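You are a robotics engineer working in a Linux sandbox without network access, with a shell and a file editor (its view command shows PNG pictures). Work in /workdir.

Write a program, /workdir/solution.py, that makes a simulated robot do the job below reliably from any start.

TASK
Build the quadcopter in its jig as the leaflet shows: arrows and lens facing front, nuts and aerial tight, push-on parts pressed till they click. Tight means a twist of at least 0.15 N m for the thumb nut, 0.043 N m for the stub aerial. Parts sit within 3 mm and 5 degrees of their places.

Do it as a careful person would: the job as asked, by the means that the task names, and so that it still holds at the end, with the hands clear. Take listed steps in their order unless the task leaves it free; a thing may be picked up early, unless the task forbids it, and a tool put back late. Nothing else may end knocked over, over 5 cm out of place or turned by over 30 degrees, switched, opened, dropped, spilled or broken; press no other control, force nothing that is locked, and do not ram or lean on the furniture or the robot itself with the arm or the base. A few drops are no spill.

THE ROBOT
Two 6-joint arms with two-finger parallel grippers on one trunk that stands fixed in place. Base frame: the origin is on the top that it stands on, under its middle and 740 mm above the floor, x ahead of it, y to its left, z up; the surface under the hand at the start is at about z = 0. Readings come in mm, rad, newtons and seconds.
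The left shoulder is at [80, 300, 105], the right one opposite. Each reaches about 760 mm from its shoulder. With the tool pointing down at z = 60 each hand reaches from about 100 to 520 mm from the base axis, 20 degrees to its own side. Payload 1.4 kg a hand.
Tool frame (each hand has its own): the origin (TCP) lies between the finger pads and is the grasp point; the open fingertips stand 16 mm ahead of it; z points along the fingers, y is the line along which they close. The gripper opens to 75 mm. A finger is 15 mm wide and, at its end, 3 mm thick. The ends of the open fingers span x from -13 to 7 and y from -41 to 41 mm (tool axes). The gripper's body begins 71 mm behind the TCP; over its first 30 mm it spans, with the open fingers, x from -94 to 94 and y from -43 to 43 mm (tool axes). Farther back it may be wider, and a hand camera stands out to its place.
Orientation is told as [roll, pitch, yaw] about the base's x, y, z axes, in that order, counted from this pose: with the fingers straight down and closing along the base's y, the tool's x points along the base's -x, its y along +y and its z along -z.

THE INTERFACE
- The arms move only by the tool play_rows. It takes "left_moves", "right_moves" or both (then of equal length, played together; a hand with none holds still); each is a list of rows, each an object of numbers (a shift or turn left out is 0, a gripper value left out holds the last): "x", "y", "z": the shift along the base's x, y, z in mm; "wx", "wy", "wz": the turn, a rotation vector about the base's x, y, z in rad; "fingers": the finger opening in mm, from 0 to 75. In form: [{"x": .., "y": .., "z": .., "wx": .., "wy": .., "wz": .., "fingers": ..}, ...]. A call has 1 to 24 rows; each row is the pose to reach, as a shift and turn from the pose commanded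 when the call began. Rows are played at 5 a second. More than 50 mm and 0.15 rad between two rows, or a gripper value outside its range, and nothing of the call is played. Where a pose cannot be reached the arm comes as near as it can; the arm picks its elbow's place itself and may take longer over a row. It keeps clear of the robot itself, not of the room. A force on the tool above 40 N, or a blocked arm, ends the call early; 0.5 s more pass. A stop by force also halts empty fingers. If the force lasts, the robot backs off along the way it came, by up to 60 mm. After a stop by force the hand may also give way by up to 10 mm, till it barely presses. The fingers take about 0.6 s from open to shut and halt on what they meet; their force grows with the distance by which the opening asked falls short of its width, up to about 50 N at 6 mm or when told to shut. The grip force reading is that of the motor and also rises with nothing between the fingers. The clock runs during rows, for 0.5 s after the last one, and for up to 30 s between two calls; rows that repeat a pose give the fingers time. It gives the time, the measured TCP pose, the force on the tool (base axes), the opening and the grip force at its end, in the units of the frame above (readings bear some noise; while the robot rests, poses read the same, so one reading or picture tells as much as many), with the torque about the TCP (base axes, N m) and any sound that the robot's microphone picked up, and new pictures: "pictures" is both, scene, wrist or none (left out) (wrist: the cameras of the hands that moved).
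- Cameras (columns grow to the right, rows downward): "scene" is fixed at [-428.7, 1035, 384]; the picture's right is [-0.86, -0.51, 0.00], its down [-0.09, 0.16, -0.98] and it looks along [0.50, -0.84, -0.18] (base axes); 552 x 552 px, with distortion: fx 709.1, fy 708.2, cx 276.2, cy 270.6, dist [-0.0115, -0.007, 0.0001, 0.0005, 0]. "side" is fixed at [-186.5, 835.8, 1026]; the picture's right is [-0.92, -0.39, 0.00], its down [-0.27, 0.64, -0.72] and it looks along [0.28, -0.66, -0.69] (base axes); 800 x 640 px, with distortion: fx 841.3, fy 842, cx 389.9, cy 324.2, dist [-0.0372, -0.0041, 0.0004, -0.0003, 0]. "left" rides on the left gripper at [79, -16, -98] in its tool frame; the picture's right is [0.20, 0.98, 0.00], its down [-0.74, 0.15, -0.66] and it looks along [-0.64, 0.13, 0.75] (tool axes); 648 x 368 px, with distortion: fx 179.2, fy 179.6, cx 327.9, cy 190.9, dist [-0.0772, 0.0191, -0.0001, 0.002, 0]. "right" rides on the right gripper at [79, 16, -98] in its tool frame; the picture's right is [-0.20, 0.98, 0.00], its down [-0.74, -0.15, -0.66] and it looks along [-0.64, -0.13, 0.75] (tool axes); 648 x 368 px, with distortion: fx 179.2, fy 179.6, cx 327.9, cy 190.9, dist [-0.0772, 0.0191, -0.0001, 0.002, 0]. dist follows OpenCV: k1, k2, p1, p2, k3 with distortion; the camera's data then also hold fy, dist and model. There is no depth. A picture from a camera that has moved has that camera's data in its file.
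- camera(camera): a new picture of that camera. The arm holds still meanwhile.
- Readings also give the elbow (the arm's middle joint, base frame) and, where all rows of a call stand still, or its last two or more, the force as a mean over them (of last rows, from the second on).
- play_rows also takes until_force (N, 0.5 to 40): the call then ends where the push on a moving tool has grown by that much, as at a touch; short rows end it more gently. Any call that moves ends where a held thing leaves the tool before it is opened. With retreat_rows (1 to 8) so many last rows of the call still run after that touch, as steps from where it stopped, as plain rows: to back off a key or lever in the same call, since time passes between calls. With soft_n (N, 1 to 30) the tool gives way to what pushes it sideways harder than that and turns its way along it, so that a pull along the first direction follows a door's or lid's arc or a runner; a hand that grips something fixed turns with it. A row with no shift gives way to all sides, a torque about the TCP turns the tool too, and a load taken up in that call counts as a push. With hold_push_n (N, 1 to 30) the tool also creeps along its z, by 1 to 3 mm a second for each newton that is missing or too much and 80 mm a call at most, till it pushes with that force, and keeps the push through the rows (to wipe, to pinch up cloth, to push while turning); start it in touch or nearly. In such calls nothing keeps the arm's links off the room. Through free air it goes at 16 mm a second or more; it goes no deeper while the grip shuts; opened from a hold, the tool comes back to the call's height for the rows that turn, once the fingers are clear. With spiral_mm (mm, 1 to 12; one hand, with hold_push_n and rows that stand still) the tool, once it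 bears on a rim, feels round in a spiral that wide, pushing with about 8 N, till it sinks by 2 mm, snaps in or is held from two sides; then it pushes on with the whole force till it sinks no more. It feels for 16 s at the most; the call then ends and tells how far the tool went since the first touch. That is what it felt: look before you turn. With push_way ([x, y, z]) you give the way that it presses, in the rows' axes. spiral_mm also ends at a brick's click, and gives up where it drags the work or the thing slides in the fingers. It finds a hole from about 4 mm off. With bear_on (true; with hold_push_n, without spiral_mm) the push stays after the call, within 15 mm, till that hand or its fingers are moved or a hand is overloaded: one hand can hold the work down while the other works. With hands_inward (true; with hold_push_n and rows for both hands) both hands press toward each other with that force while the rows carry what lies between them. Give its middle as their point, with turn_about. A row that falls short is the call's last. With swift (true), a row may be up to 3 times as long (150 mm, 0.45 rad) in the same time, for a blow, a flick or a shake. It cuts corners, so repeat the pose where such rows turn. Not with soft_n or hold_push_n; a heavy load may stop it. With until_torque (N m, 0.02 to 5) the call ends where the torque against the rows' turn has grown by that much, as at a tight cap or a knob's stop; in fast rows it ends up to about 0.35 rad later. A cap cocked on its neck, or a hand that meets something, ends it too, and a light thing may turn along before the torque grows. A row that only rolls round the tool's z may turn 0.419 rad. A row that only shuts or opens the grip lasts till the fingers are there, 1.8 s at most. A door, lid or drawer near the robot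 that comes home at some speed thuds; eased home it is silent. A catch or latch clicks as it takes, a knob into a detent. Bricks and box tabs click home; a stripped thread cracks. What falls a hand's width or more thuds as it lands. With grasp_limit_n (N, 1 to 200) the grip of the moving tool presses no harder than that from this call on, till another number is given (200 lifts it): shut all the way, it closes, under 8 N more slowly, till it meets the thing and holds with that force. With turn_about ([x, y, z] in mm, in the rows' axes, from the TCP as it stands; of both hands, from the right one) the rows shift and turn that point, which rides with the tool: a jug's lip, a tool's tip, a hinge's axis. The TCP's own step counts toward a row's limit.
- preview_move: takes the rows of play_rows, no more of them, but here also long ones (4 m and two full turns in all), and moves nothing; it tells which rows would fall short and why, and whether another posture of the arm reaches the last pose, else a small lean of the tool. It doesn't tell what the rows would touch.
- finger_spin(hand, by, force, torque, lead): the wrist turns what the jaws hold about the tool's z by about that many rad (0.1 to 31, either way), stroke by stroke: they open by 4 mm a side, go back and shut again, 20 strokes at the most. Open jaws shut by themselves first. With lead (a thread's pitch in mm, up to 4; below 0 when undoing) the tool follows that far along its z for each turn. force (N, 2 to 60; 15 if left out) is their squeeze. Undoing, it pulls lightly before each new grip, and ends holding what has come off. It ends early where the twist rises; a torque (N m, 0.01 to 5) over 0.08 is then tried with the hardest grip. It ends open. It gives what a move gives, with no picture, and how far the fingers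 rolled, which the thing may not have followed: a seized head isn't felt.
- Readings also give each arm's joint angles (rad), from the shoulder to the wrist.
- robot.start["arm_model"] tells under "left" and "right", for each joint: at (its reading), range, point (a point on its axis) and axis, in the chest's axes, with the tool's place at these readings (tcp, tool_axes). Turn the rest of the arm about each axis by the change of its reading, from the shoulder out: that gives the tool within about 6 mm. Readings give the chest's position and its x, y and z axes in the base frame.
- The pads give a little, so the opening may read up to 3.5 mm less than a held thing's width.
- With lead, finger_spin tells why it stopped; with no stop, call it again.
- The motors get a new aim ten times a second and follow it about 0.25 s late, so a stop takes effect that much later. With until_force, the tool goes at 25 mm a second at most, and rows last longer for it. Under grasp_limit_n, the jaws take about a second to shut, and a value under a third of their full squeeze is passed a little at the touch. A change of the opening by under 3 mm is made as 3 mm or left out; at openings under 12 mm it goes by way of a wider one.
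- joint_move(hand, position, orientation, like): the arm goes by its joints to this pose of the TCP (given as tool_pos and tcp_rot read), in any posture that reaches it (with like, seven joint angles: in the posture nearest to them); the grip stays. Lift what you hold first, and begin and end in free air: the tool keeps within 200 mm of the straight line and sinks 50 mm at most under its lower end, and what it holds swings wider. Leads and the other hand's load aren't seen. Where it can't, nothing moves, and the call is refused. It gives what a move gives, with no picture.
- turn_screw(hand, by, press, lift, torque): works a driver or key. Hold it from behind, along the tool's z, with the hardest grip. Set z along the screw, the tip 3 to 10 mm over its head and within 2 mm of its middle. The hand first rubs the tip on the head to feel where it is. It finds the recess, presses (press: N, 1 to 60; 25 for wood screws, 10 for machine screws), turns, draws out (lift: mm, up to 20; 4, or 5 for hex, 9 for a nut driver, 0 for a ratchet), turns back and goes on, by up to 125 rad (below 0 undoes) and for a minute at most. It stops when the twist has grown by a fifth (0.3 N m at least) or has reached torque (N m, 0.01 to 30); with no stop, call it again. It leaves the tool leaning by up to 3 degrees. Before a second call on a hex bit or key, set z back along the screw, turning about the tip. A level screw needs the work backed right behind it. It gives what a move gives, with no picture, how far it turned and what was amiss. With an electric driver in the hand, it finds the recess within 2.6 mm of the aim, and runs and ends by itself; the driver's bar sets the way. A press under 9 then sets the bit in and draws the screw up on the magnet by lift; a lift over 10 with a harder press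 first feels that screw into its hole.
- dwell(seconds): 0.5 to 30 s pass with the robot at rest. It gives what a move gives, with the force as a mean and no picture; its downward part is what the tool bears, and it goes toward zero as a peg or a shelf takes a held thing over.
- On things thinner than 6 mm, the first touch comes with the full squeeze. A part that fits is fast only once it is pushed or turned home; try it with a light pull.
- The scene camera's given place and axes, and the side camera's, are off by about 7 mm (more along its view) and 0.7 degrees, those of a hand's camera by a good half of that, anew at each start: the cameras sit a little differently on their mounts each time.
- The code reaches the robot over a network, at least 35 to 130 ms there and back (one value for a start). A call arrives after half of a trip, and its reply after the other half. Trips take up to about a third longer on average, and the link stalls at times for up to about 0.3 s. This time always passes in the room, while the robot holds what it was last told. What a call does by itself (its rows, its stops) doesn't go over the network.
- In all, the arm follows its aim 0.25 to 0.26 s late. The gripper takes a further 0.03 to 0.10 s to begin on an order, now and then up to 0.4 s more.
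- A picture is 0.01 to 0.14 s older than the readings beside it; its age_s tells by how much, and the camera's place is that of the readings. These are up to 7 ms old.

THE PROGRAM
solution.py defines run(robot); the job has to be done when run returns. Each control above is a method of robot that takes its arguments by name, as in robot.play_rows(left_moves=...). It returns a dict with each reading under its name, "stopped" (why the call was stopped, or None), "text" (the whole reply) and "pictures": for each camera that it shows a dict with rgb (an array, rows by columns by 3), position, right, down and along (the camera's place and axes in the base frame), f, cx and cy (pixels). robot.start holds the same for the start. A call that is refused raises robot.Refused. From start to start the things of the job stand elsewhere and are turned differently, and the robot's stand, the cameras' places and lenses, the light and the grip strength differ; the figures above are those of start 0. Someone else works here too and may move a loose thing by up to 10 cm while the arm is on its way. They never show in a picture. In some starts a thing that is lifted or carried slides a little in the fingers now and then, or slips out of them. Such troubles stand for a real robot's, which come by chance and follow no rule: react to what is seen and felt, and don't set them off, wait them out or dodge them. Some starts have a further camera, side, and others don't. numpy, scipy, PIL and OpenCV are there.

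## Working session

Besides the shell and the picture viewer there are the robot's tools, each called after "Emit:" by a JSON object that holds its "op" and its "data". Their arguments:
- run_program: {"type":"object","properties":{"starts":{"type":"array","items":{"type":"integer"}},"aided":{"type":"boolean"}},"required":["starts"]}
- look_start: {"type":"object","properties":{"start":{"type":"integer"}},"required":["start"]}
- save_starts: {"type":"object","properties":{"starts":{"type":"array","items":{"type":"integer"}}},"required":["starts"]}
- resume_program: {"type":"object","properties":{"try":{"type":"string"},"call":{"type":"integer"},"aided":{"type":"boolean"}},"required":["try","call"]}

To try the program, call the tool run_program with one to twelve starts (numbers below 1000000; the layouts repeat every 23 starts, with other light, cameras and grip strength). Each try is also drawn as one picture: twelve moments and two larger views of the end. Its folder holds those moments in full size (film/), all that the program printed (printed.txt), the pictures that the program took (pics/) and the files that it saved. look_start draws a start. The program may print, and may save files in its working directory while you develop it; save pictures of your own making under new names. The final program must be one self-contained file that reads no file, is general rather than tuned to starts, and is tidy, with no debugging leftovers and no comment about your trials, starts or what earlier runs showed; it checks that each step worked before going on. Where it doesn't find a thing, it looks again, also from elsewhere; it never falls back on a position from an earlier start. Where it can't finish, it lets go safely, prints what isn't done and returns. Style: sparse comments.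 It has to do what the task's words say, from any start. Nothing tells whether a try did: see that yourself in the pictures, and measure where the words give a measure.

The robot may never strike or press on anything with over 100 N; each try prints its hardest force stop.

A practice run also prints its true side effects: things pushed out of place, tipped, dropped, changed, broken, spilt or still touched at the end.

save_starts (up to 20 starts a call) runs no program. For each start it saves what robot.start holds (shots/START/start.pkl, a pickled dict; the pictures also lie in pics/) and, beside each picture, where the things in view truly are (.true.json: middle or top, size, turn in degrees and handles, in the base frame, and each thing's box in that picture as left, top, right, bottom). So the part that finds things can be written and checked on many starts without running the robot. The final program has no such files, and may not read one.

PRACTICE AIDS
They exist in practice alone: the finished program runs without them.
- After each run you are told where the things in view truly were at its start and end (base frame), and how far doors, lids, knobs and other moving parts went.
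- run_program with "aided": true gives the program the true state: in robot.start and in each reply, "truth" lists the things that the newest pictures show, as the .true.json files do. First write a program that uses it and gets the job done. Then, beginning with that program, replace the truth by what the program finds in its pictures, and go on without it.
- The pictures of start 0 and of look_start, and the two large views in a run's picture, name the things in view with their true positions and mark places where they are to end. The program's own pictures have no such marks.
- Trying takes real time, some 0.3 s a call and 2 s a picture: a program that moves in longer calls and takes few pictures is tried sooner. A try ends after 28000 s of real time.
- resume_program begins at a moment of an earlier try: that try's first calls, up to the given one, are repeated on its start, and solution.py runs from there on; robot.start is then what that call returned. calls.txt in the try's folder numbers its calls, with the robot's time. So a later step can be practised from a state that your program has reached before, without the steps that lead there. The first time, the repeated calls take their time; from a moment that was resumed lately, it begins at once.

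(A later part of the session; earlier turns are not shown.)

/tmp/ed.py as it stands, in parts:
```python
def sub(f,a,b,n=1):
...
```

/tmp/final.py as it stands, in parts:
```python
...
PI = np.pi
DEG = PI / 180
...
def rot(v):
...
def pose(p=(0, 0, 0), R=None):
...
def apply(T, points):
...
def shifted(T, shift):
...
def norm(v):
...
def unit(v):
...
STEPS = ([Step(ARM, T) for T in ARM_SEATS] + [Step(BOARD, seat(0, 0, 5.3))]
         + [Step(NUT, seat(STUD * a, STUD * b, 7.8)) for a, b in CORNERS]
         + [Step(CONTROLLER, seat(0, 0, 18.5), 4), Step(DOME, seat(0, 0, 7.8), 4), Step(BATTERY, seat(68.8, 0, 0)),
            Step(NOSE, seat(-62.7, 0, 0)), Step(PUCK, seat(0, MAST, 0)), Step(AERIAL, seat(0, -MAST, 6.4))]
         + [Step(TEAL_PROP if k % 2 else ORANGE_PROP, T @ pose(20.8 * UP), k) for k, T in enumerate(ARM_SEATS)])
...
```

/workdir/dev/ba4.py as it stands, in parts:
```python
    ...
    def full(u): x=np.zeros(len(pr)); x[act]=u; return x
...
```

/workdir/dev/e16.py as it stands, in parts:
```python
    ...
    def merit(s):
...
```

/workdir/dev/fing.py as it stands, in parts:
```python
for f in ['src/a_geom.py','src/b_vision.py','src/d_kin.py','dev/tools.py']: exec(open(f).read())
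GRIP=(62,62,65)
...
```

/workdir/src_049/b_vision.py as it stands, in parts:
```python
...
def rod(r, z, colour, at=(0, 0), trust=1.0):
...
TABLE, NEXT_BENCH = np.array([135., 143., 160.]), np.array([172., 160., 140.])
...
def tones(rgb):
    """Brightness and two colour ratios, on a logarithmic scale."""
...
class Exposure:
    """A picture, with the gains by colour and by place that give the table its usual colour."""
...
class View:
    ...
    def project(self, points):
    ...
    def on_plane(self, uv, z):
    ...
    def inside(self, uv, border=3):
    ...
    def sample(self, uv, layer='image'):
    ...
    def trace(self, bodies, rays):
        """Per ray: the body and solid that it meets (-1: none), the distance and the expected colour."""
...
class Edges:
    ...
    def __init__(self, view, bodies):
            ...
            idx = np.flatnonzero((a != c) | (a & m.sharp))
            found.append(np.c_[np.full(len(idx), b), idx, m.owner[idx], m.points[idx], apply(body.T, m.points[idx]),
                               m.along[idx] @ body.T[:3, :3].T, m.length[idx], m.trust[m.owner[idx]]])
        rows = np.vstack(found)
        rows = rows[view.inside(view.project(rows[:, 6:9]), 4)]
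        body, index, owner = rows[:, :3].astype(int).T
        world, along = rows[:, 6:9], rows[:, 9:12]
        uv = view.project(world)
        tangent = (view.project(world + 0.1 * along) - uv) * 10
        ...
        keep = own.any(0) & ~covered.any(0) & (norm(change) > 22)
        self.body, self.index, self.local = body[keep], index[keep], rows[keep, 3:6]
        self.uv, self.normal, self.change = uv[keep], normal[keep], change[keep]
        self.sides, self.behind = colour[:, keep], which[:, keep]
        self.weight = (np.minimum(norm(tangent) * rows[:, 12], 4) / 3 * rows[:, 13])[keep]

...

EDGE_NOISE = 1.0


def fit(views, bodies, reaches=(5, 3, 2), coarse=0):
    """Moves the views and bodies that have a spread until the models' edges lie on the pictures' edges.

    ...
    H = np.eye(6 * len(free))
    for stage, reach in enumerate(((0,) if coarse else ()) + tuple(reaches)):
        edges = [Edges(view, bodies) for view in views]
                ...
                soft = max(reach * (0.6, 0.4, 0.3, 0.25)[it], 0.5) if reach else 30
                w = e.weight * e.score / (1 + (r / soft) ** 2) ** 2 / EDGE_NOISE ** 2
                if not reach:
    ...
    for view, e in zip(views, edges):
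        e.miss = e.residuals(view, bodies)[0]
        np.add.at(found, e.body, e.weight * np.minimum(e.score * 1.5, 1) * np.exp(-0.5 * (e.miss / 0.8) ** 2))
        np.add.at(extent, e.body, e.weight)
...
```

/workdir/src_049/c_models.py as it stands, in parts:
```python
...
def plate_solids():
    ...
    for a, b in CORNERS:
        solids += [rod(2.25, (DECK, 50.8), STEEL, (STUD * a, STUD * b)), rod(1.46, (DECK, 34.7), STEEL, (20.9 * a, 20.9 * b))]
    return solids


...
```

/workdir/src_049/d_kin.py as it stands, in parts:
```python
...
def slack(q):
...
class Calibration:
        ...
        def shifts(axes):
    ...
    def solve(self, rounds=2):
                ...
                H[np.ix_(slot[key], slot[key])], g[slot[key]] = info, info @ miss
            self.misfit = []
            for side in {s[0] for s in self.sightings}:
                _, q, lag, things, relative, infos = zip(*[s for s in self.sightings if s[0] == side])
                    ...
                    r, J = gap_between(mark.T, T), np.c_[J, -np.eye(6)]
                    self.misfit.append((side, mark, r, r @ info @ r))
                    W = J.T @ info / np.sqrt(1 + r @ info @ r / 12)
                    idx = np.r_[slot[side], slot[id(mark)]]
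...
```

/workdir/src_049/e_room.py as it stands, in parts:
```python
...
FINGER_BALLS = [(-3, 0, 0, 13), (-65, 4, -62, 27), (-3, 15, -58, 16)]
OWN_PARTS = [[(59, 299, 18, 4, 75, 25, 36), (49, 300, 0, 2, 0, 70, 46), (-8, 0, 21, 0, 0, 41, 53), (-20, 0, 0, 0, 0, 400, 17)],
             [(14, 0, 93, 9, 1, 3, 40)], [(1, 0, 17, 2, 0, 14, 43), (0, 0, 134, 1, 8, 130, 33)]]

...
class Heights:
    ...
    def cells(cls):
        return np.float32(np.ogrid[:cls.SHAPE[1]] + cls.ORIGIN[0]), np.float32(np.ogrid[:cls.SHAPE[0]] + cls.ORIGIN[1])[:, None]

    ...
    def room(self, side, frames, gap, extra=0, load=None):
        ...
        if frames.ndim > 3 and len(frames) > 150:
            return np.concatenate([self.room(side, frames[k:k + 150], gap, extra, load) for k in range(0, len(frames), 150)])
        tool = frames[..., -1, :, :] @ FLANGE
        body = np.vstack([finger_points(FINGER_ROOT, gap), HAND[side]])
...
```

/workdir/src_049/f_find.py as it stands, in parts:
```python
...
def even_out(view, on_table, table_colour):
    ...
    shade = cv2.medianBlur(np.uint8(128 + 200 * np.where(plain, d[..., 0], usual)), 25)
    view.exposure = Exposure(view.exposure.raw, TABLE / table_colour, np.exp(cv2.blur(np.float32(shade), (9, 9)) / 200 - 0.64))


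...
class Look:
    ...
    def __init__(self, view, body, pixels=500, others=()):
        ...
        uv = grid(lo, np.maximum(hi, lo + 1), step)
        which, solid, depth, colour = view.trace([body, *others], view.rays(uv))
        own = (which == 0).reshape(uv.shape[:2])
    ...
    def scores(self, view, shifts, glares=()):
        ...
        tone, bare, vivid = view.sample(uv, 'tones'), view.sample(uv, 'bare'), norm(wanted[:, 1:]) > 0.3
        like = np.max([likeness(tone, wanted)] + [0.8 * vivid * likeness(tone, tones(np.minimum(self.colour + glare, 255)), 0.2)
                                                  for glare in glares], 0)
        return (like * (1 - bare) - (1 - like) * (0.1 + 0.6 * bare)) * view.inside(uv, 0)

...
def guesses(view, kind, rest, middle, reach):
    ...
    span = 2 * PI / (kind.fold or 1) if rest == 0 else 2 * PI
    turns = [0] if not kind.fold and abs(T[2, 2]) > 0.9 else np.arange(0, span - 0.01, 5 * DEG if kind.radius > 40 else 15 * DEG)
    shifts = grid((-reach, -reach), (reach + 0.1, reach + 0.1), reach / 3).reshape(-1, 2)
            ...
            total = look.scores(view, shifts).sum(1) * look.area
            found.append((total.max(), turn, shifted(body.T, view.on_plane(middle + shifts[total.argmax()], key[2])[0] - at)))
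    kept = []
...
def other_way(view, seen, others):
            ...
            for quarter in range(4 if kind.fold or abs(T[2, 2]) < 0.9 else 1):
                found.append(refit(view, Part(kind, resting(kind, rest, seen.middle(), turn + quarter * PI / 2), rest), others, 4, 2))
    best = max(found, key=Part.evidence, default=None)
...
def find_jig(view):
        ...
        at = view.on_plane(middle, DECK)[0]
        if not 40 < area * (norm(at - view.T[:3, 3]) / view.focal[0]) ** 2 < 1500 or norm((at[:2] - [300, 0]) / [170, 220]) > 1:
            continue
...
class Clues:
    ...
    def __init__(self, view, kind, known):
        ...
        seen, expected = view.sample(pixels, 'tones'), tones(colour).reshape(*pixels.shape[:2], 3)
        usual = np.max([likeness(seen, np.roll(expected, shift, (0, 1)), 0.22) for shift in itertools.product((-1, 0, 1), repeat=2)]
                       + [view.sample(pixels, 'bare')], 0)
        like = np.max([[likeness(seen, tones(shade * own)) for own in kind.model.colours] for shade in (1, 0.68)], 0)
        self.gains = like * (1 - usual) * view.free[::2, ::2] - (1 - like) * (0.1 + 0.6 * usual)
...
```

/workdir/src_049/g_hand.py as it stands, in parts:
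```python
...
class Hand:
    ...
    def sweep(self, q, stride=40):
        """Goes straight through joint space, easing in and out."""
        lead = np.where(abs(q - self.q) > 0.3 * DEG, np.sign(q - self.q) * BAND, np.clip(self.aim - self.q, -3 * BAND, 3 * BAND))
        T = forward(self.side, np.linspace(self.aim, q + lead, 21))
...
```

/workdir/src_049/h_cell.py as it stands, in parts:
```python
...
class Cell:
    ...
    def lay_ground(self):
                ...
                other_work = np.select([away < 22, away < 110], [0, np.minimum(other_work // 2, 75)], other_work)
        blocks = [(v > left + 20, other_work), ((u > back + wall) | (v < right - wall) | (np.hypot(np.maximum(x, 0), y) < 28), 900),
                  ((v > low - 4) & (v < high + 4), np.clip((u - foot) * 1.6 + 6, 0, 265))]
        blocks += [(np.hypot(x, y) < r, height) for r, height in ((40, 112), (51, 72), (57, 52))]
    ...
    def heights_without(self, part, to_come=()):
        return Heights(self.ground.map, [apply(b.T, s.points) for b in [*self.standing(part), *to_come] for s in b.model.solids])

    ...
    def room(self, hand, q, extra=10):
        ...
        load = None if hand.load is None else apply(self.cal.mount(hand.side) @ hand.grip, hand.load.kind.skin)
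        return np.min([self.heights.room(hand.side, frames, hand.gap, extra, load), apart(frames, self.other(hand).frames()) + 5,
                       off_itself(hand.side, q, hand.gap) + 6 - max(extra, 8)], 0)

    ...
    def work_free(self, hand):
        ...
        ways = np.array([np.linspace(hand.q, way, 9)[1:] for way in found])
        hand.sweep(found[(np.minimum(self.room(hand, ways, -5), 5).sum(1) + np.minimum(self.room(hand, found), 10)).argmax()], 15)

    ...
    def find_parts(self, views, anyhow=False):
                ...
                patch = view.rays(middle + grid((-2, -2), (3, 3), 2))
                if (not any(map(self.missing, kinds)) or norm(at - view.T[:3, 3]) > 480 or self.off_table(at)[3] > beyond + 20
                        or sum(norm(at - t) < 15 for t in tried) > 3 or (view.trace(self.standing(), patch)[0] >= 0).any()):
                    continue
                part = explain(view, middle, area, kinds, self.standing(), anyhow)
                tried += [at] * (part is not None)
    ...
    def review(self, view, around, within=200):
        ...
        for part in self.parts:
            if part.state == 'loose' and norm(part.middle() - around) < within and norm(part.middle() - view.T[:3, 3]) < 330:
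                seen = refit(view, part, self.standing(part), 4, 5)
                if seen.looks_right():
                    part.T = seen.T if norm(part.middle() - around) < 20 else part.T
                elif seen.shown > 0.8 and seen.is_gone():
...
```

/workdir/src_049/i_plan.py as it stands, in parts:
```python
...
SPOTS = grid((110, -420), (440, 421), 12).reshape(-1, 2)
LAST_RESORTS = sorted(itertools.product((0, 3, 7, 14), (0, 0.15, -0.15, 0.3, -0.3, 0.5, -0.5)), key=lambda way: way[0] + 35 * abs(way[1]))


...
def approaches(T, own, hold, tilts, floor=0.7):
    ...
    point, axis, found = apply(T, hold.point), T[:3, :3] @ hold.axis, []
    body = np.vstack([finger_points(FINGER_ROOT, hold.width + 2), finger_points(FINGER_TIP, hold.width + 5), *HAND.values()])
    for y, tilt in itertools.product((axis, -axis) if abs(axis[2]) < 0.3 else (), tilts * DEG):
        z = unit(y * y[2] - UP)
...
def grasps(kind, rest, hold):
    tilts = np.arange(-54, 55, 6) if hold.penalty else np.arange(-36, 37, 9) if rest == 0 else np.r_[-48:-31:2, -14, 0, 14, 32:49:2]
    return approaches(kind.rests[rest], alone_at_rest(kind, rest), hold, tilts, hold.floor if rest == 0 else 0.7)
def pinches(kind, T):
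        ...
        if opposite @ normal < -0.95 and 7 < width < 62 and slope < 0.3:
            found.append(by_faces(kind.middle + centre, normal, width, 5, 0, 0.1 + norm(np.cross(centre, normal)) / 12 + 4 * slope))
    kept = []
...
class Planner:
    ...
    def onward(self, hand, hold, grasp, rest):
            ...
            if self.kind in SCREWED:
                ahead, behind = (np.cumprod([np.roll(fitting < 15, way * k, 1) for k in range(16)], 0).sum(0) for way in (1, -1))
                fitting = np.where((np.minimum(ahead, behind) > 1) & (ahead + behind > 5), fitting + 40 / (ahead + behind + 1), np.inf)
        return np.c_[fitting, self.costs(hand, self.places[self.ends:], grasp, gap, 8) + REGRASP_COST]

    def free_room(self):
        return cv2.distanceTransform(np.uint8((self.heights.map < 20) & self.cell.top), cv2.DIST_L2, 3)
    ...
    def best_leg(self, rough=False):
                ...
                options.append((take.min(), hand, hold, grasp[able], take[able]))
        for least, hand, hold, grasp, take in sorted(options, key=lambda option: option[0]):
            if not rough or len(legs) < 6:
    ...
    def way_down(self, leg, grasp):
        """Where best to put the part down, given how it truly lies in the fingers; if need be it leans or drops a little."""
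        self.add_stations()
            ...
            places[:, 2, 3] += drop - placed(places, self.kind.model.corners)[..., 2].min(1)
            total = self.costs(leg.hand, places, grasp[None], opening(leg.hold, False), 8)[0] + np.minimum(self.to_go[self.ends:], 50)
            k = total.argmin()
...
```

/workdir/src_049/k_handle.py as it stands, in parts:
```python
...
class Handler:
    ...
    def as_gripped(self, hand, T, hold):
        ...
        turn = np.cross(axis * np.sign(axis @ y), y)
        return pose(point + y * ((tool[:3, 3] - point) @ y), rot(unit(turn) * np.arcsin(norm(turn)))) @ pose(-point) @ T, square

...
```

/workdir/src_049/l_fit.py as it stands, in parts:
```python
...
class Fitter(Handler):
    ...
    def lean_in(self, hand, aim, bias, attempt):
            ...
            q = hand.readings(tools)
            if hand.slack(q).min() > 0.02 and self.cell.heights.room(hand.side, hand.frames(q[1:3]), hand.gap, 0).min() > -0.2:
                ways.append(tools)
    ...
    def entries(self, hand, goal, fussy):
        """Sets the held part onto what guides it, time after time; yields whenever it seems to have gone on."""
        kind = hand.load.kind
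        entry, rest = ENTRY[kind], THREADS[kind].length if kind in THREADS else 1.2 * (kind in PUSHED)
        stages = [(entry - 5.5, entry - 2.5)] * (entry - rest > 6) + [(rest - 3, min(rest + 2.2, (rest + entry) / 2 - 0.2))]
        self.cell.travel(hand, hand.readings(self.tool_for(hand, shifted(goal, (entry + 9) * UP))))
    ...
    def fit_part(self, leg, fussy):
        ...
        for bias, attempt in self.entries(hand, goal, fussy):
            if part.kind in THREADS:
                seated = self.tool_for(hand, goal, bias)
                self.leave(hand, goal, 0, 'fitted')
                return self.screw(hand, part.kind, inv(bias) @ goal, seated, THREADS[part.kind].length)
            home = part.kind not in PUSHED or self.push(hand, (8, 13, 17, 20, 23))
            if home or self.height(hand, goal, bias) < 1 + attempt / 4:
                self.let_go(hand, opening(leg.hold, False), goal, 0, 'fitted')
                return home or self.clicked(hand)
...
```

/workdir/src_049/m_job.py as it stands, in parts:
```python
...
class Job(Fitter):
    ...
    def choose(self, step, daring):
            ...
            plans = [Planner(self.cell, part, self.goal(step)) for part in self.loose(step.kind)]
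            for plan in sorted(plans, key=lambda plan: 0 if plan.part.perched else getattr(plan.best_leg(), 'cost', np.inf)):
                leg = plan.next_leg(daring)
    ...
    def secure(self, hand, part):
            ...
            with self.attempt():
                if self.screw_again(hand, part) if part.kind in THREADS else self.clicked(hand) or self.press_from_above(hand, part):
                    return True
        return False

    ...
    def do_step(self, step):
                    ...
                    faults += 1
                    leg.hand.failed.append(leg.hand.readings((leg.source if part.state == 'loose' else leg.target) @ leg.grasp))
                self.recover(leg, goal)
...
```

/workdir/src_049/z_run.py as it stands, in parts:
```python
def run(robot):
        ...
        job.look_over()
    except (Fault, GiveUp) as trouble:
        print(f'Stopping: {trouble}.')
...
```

```bash
cd /workdir; cat > /tmp/tidy.py <<'EOF'
exec(open('/tmp/ed.py').read())
f='b_vision.py'
sub(f,"found.append(np.c_[np.full(len(idx), b), idx, m.owner[idx], m.points[idx]","found.append(np.c_[np.full(len(idx), b), m.owner[idx], m.points[idx]")
sub(f,"""        rows = rows[view.inside(view.project(rows[:, 6:9]), 4)]
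        body, index, owner = rows[:, :3].astype(int).T
        world, along = rows[:, 6:9], rows[:, 9:12]
""","""        rows = rows[view.inside(view.project(rows[:, 5:8]), 4)]
        body, owner = rows[:, :2].astype(int).T
        local, world, along, length, trust = rows[:, 2:5], rows[:, 5:8], rows[:, 8:11], rows[:, 11], rows[:, 12]
""")
sub(f,"self.body, self.index, self.local = body[keep], index[keep], rows[keep, 3:6]","self.body, self.local = body[keep], local[keep]")
sub(f,"        self.sides, self.behind = colour[:, keep], which[:, keep]\n","")
sub(f,"norm(tangent) * rows[:, 12], 4) / 3 * rows[:, 13])[keep]","norm(tangent) * length, 4) / 3 * trust)[keep]")
sub(f,"for stage, reach in enumerate(((0,) if coarse else ()) + tuple(reaches)):","for reach in ((0,) if coarse else ()) + tuple(reaches):")
sub(f,"        e.miss = e.residuals","        miss = e.residuals")
sub(f,"(e.miss / 0.8)","(miss / 0.8)")
sub(f,"EDGE_NOISE = 1.0\n\n\n","")
sub(f," / EDGE_NOISE ** 2","")
f='c_models.py'
sub(f,"STUD * b)), rod(1.46,","STUD * b)),\n                   rod(1.46,")
f='d_kin.py'
sub(f,"            self.misfit = []\n","")
sub(f,"                    self.misfit.append((side, mark, r, r @ info @ r))\n","")
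f='e_room.py'
sub(f,"(-8, 0, 21, 0, 0, 41, 53), (-20,","(-8, 0, 21, 0, 0, 41, 53),\n              (-20,")
sub(f,"        return np.float32(np.ogrid[:cls.SHAPE[1]] + cls.ORIGIN[0]), np.float32(np.ogrid[:cls.SHAPE[0]] + cls.ORIGIN[1])[:, None]",
"        x, y = np.arange(cls.SHAPE[1]) + cls.ORIGIN[0], np.arange(cls.SHAPE[0]) + cls.ORIGIN[1]\n        return np.float32(x), np.float32(y)[:, None]")
sub(f,"gap, extra, load) for k in range(0, len(frames), 150)])","gap, extra, load)\n                                   for k in range(0, len(frames), 150)])")
f='f_find.py'
sub(f,"    view.exposure = Exposure(view.exposure.raw, TABLE / table_colour, np.exp(cv2.blur(np.float32(shade), (9, 9)) / 200 - 0.64))",
"    light = np.exp(cv2.blur(np.float32(shade), (9, 9)) / 200 - 0.64)\n    view.exposure = Exposure(view.exposure.raw, TABLE / table_colour, light)")
sub(f,"which, solid, depth, colour = view.trace([body, *others]","which, _, depth, colour = view.trace([body, *others]")
sub(f,"""        like = np.max([likeness(tone, wanted)] + [0.8 * vivid * likeness(tone, tones(np.minimum(self.colour + glare, 255)), 0.2)
                                                  for glare in glares], 0)
""","""        shiny = [0.8 * vivid * likeness(tone, tones(np.minimum(self.colour + glare, 255)), 0.2) for glare in glares]
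        like = np.max([likeness(tone, wanted), *shiny], 0)
""")
sub(f,"    turns = [0] if not kind.fold and abs(T[2, 2]) > 0.9 else np.arange(0, span - 0.01, 5 * DEG if kind.radius > 40 else 15 * DEG)",
"    step = 5 * DEG if kind.radius > 40 else 15 * DEG\n    turns = [0] if not kind.fold and abs(T[2, 2]) > 0.9 else np.arange(0, span - 0.01, step)")
sub(f,"            found.append((total.max(), turn, shifted(body.T, view.on_plane(middle + shifts[total.argmax()], key[2])[0] - at)))",
"            shift = view.on_plane(middle + shifts[total.argmax()], key[2])[0] - at\n            found.append((total.max(), turn, shifted(body.T, shift)))")
sub(f,"                found.append(refit(view, Part(kind, resting(kind, rest, seen.middle(), turn + quarter * PI / 2), rest), others, 4, 2))",
"                way = Part(kind, resting(kind, rest, seen.middle(), turn + quarter * PI / 2), rest)\n                found.append(refit(view, way, others, 4, 2))")
sub(f,"        if not 40 < area * (norm(at - view.T[:3, 3]) / view.focal[0]) ** 2 < 1500 or norm((at[:2] - [300, 0]) / [170, 220]) > 1:",
"        size = area * (norm(at - view.T[:3, 3]) / view.focal[0]) ** 2\n        if not 40 < size < 1500 or norm((at[:2] - [300, 0]) / [170, 220]) > 1:")
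sub(f,"""        usual = np.max([likeness(seen, np.roll(expected, shift, (0, 1)), 0.22) for shift in itertools.product((-1, 0, 1), repeat=2)]
                       + [view.sample(pixels, 'bare')], 0)
""","""        nearby = [np.roll(expected, shift, (0, 1)) for shift in itertools.product((-1, 0, 1), repeat=2)]
        usual = np.max([likeness(seen, tone, 0.22) for tone in nearby] + [view.sample(pixels, 'bare')], 0)
""")
f='g_hand.py'
sub(f,"        lead = np.where(abs(q - self.q) > 0.3 * DEG, np.sign(q - self.q) * BAND, np.clip(self.aim - self.q, -3 * BAND, 3 * BAND))",
"        way = q - self.q\n        lead = np.where(abs(way) > 0.3 * DEG, np.sign(way) * BAND, np.clip(self.aim - self.q, -3 * BAND, 3 * BAND))")
f='h_cell.py'
sub(f,"        blocks = [(v > left + 20, other_work), ((u > back + wall)","        blocks = [(v > left + 20, other_work),\n                  ((u > back + wall)")
sub(f,"        return Heights(self.ground.map, [apply(b.T, s.points) for b in [*self.standing(part), *to_come] for s in b.model.solids])",
"        bodies = [*self.standing(part), *to_come]\n        return Heights(self.ground.map, [apply(b.T, s.points) for b in bodies for s in b.model.solids])")
sub(f,"extra, load), apart(frames, self.other(hand).frames()) + 5,","extra, load),\n                       apart(frames, self.other(hand).frames()) + 5,")
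sub(f,"        hand.sweep(found[(np.minimum(self.room(hand, ways, -5), 5).sum(1) + np.minimum(self.room(hand, found), 10)).argmax()], 15)",
"        merit = np.minimum(self.room(hand, ways, -5), 5).sum(1) + np.minimum(self.room(hand, found), 10)\n        hand.sweep(found[merit.argmax()], 15)")
sub(f,"""                if (not any(map(self.missing, kinds)) or norm(at - view.T[:3, 3]) > 480 or self.off_table(at)[3] > beyond + 20
                        or sum(norm(at - t) < 15 for t in tried) > 3 or (view.trace(self.standing(), patch)[0] >= 0).any()):
""","""                if (not any(map(self.missing, kinds)) or norm(at - view.T[:3, 3]) > 480
                        or self.off_table(at)[3] > beyond + 20 or sum(norm(at - t) < 15 for t in tried) > 3
                        or (view.trace(self.standing(), patch)[0] >= 0).any()):
""")
sub(f,"""            if part.state == 'loose' and norm(part.middle() - around) < within and norm(part.middle() - view.T[:3, 3]) < 330:
""","""            at = part.middle()
            if part.state == 'loose' and norm(at - around) < within and norm(at - view.T[:3, 3]) < 330:
""")
sub(f,"part.T = seen.T if norm(part.middle() - around) < 20 else part.T","part.T = seen.T if norm(at - around) < 20 else part.T")
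f='i_plan.py'
sub(f,"0.5, -0.5)), key=lambda way","0.5, -0.5)),\n                      key=lambda way")
sub(f,"hold.width + 5), *HAND.values()])","hold.width + 5),\n                      *HAND.values()])")
sub(f,"    tilts = np.arange(-54, 55, 6) if hold.penalty else np.arange(-36, 37, 9) if rest == 0 else np.r_[-48:-31:2, -14, 0, 14, 32:49:2]",
"    proper = np.arange(-36, 37, 9) if rest == 0 else np.r_[-48:-31:2, -14, 0, 14, 32:49:2]\n    tilts = np.arange(-54, 55, 6) if hold.penalty else proper")
sub(f,"            found.append(by_faces(kind.middle + centre, normal, width, 5, 0, 0.1 + norm(np.cross(centre, normal)) / 12 + 4 * slope))",
"            penalty = 0.1 + norm(np.cross(centre, normal)) / 12 + 4 * slope\n            found.append(by_faces(kind.middle + centre, normal, width, 5, 0, penalty))")
sub(f,"""                ahead, behind = (np.cumprod([np.roll(fitting < 15, way * k, 1) for k in range(16)], 0).sum(0) for way in (1, -1))
                fitting = np.where((np.minimum(ahead, behind) > 1) & (ahead + behind > 5), fitting + 40 / (ahead + behind + 1), np.inf)
""","""                ahead, behind = (np.cumprod([np.roll(fitting < 15, way * k, 1) for k in range(16)], 0).sum(0)
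                                 for way in (1, -1))
                can_turn = (np.minimum(ahead, behind) > 1) & (ahead + behind > 5)
                fitting = np.where(can_turn, fitting + 40 / (ahead + behind + 1), np.inf)
""")
sub(f,"for least, hand, hold, grasp, take in","for _, hand, hold, grasp, take in")
sub(f,"Where best to put the part down, given how it truly lies in the fingers; if need be it leans or drops a little.","Where best to put the part down as it truly lies in the fingers; if need be it leans or drops a little.")
sub(f,"            total = self.costs(leg.hand, places, grasp[None], opening(leg.hold, False), 8)[0] + np.minimum(self.to_go[self.ends:], 50)",
"            total = (self.costs(leg.hand, places, grasp[None], opening(leg.hold, False), 8)[0]\n                     + np.minimum(self.to_go[self.ends:], 50))")
f='k_handle.py'
sub(f,"        return pose(point + y * ((tool[:3, 3] - point) @ y), rot(unit(turn) * np.arcsin(norm(turn)))) @ pose(-point) @ T, square",
"        centred = point + y * ((tool[:3, 3] - point) @ y)\n        return pose(centred, rot(unit(turn) * np.arcsin(norm(turn)))) @ pose(-point) @ T, square")
f='l_fit.py'
sub(f,"            if hand.slack(q).min() > 0.02 and self.cell.heights.room(hand.side, hand.frames(q[1:3]), hand.gap, 0).min() > -0.2:",
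"            if (hand.slack(q).min() > 0.02\n                    and self.cell.heights.room(hand.side, hand.frames(q[1:3]), hand.gap, 0).min() > -0.2):")
f='m_job.py'
sub(f,"            for plan in sorted(plans, key=lambda plan: 0 if plan.part.perched else getattr(plan.best_leg(), 'cost', np.inf)):",
"            plans.sort(key=lambda plan: 0 if plan.part.perched else getattr(plan.best_leg(), 'cost', np.inf))\n            for plan in plans:")
sub(f,"""                if self.screw_again(hand, part) if part.kind in THREADS else self.clicked(hand) or self.press_from_above(hand, part):
                    return True
""","""                if part.kind in THREADS:
                    home = self.screw_again(hand, part)
                else:
                    home = self.clicked(hand) or self.press_from_above(hand, part)
                if home:
                    return True
""")
sub(f,"                    leg.hand.failed.append(leg.hand.readings((leg.source if part.state == 'loose' else leg.target) @ leg.grasp))",
"                    where = leg.source if part.state == 'loose' else leg.target\n                    leg.hand.failed.append(leg.hand.readings(where @ leg.grasp))")
sub(f,"""                    kind = hand.load.kind
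                    self.recover(Leg(0, hand, hand.hold, None, None, None, 0, True), self.goal(next(s for s in STEPS if s.kind is kind)))
""","""                    goal = self.goal(next(step for step in STEPS if step.kind is hand.load.kind))
                    self.recover(Leg(0, hand, hand.hold, None, None, None, 0, True), goal)
""")
sub('z_run.py',"except (Fault, GiveUp) as trouble:","except Exception as trouble:")
EOF
python /tmp/tidy.py && python dev/final.py /tmp/final.py && python /tmp/unused.py /tmp/final.py; awk 'length>124{print FNR": "$0}' /tmp/final.py; head -12 dev/mock.py | cut -c1-200; cat dev/lib.py | head -20 | cut -c1-200
```

```text
unused: [('run', 2687)]
exec(open('dev/lib.py').read()); exec(open('dev/full.py').read())
def cell_for(s):
    if s<8: return load_layout(s)
    c=load_state(glob.glob('runs/02[12]_start%d/ck_*_stock.pkl'%s)[0],None)
    for h in c.hands: h.q=h.aim=PARKED
    return c
class Mock:
    class Refused(Exception): pass
    def __init__(s,layout,seed,trouble):
        s.c=cell_for(layout); s.rng=np.random.default_rng(seed); s.p=trouble; s.t=0
        s.S=pickle.load(open('shots/0/start.pkl','rb'))
        s.T={h:toolT(s.S,h) for h in SIDES}; s.cmd=dict(s.T); s.gap={h:75. for h in SIDES}; s.held={h:None for h in SIDES}; s.F={h:0 for h in SIDES}
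import glob as _g, os as _os
for f in sorted(_g.glob(_os.environ.get('SRC','/workdir/src')+'/[a-y]_*.py'))+['/workdir/dev/tools.py','/workdir/dev/plot.py']: exec(compile(open(f).read(),f,'exec'))
def toolT(e,h): return pose(e[h+'_tool_pos'],Rotation.from_euler('xyz',e[h+'_tcp_rot']).as_matrix()@DOWN)
class NoRobot:
    start=pickle.load(open('/workdir/shots/0/start.pkl','rb'))
def truth(s):
    th={}
    for f in glob.glob(f'/workdir/shots/{s%23}/pics/*.true.json'):
        for x in json.load(open(f))['things']: th[(x['name'],tuple(x['centre']))]=x
    return list(th.values())
def load_layout(s):
    D=pickle.load(open(f'/workdir/dev/layout{s}.pkl','rb')); c=Cell(NoRobot()); c.cal.errors=D['errors']; c.jig=Body(JIG.model,D['jig'])
    c.table,c.table_turn,c.leaflet=D['table']; c.measured=c.surveyed=True
    K={k.name:k for k in KINDS}; c.parts=[Part(K[n],T,r) for n,r,T in D['parts']]
    for h in c.hands: h.q=h.aim=PARKED
    c.lay_ground(); return c
exec(compile(open('/workdir/dev/common.py').read(),'common','exec'))
_os.environ['NOPUT']='1'
def load_ck(folder,n): return load_state(glob.glob('/workdir/runs/%s/ck_%s*.pkl'%(folder,'%d_'%n if isinstance(n,int) else '*_'+n))[0],None)
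def find_pic(folder,d):
```

```bash
cd /workdir; export MOCK=1; (SRC=/workdir/src timeout 560 python -u dev/mock.py 13 1 0.08 > /tmp/m1.txt 2>&1 & SRC=/workdir/src_049 timeout 560 python -u dev/mock.py 13 1 0.08 > /tmp/m2.txt 2>&1; wait); wc -l /tmp/m1.txt /tmp/m2.txt; diff <(grep -v '^\(##\|END\|rss\|   FAULT\)' /tmp/m1.txt) <(grep -v '^\(##\|END\|rss\|   FAULT\)' /tmp/m2.txt) | head; tail -4 /tmp/m1.txt; grep 'MOCK\|Trying' /tmp/m1.txt
```

```text
  441 /tmp/m1.txt
  441 /tmp/m2.txt
  882 total
244c244
< jig #93 sup 0.91 ext 696 [ 0.1  0.  -0.   0.1  0.   0. ] [ 0.   0.   0.  -0.   0.  -0.1]
---
> jig #93 sup 0.91 ext 696 [ 0.1  0.  -0.   0.1  0.   0. ] [-0.   0.   0.  -0.   0.  -0.1]
311c311
< jig #129 sup 0.91 ext 4237 [ 0.3  0.  -0.   0.   0.1  0. ] [ 0.2  0.1 -0.  -0.  -0.  -0.1]
---
> jig #129 sup 0.91 ext 4238 [ 0.3  0.  -0.   0.   0.1  0. ] [ 0.2  0.1 -0.  -0.  -0.  -0.1]
343c343
< fitted #142 sup 0.88 ext 117 match 0.74 shown 1.00 [ 0.2 -0.2  0.   0.2  0.2  0. ]
fitted #189 sup 0.81 ext 163 match 0.94 shown 1.00 [ 0.1  0.  -0.  -0.   0.1  0. ]
ALL DONE []
END t 2032 cpu 266 rss 288
unseated [] unclicked []
MOCK moved motor arm
Trying again: the motor arm is not where it was.
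Trying again: the left hand has met something.
MOCK slip power board
Trying again: the power board has slipped out.
```

```bash
cd /workdir; python dev/final.py && python -m py_compile solution.py && grep -n "note(\|DEV\|open(\|pickle\|truth" solution.py; wc -l solution.py; cp solution.py /tmp/final050.py; rm -rf /tmp/src050; cp -r src /tmp/src050
```

```text
2698 solution.py
```

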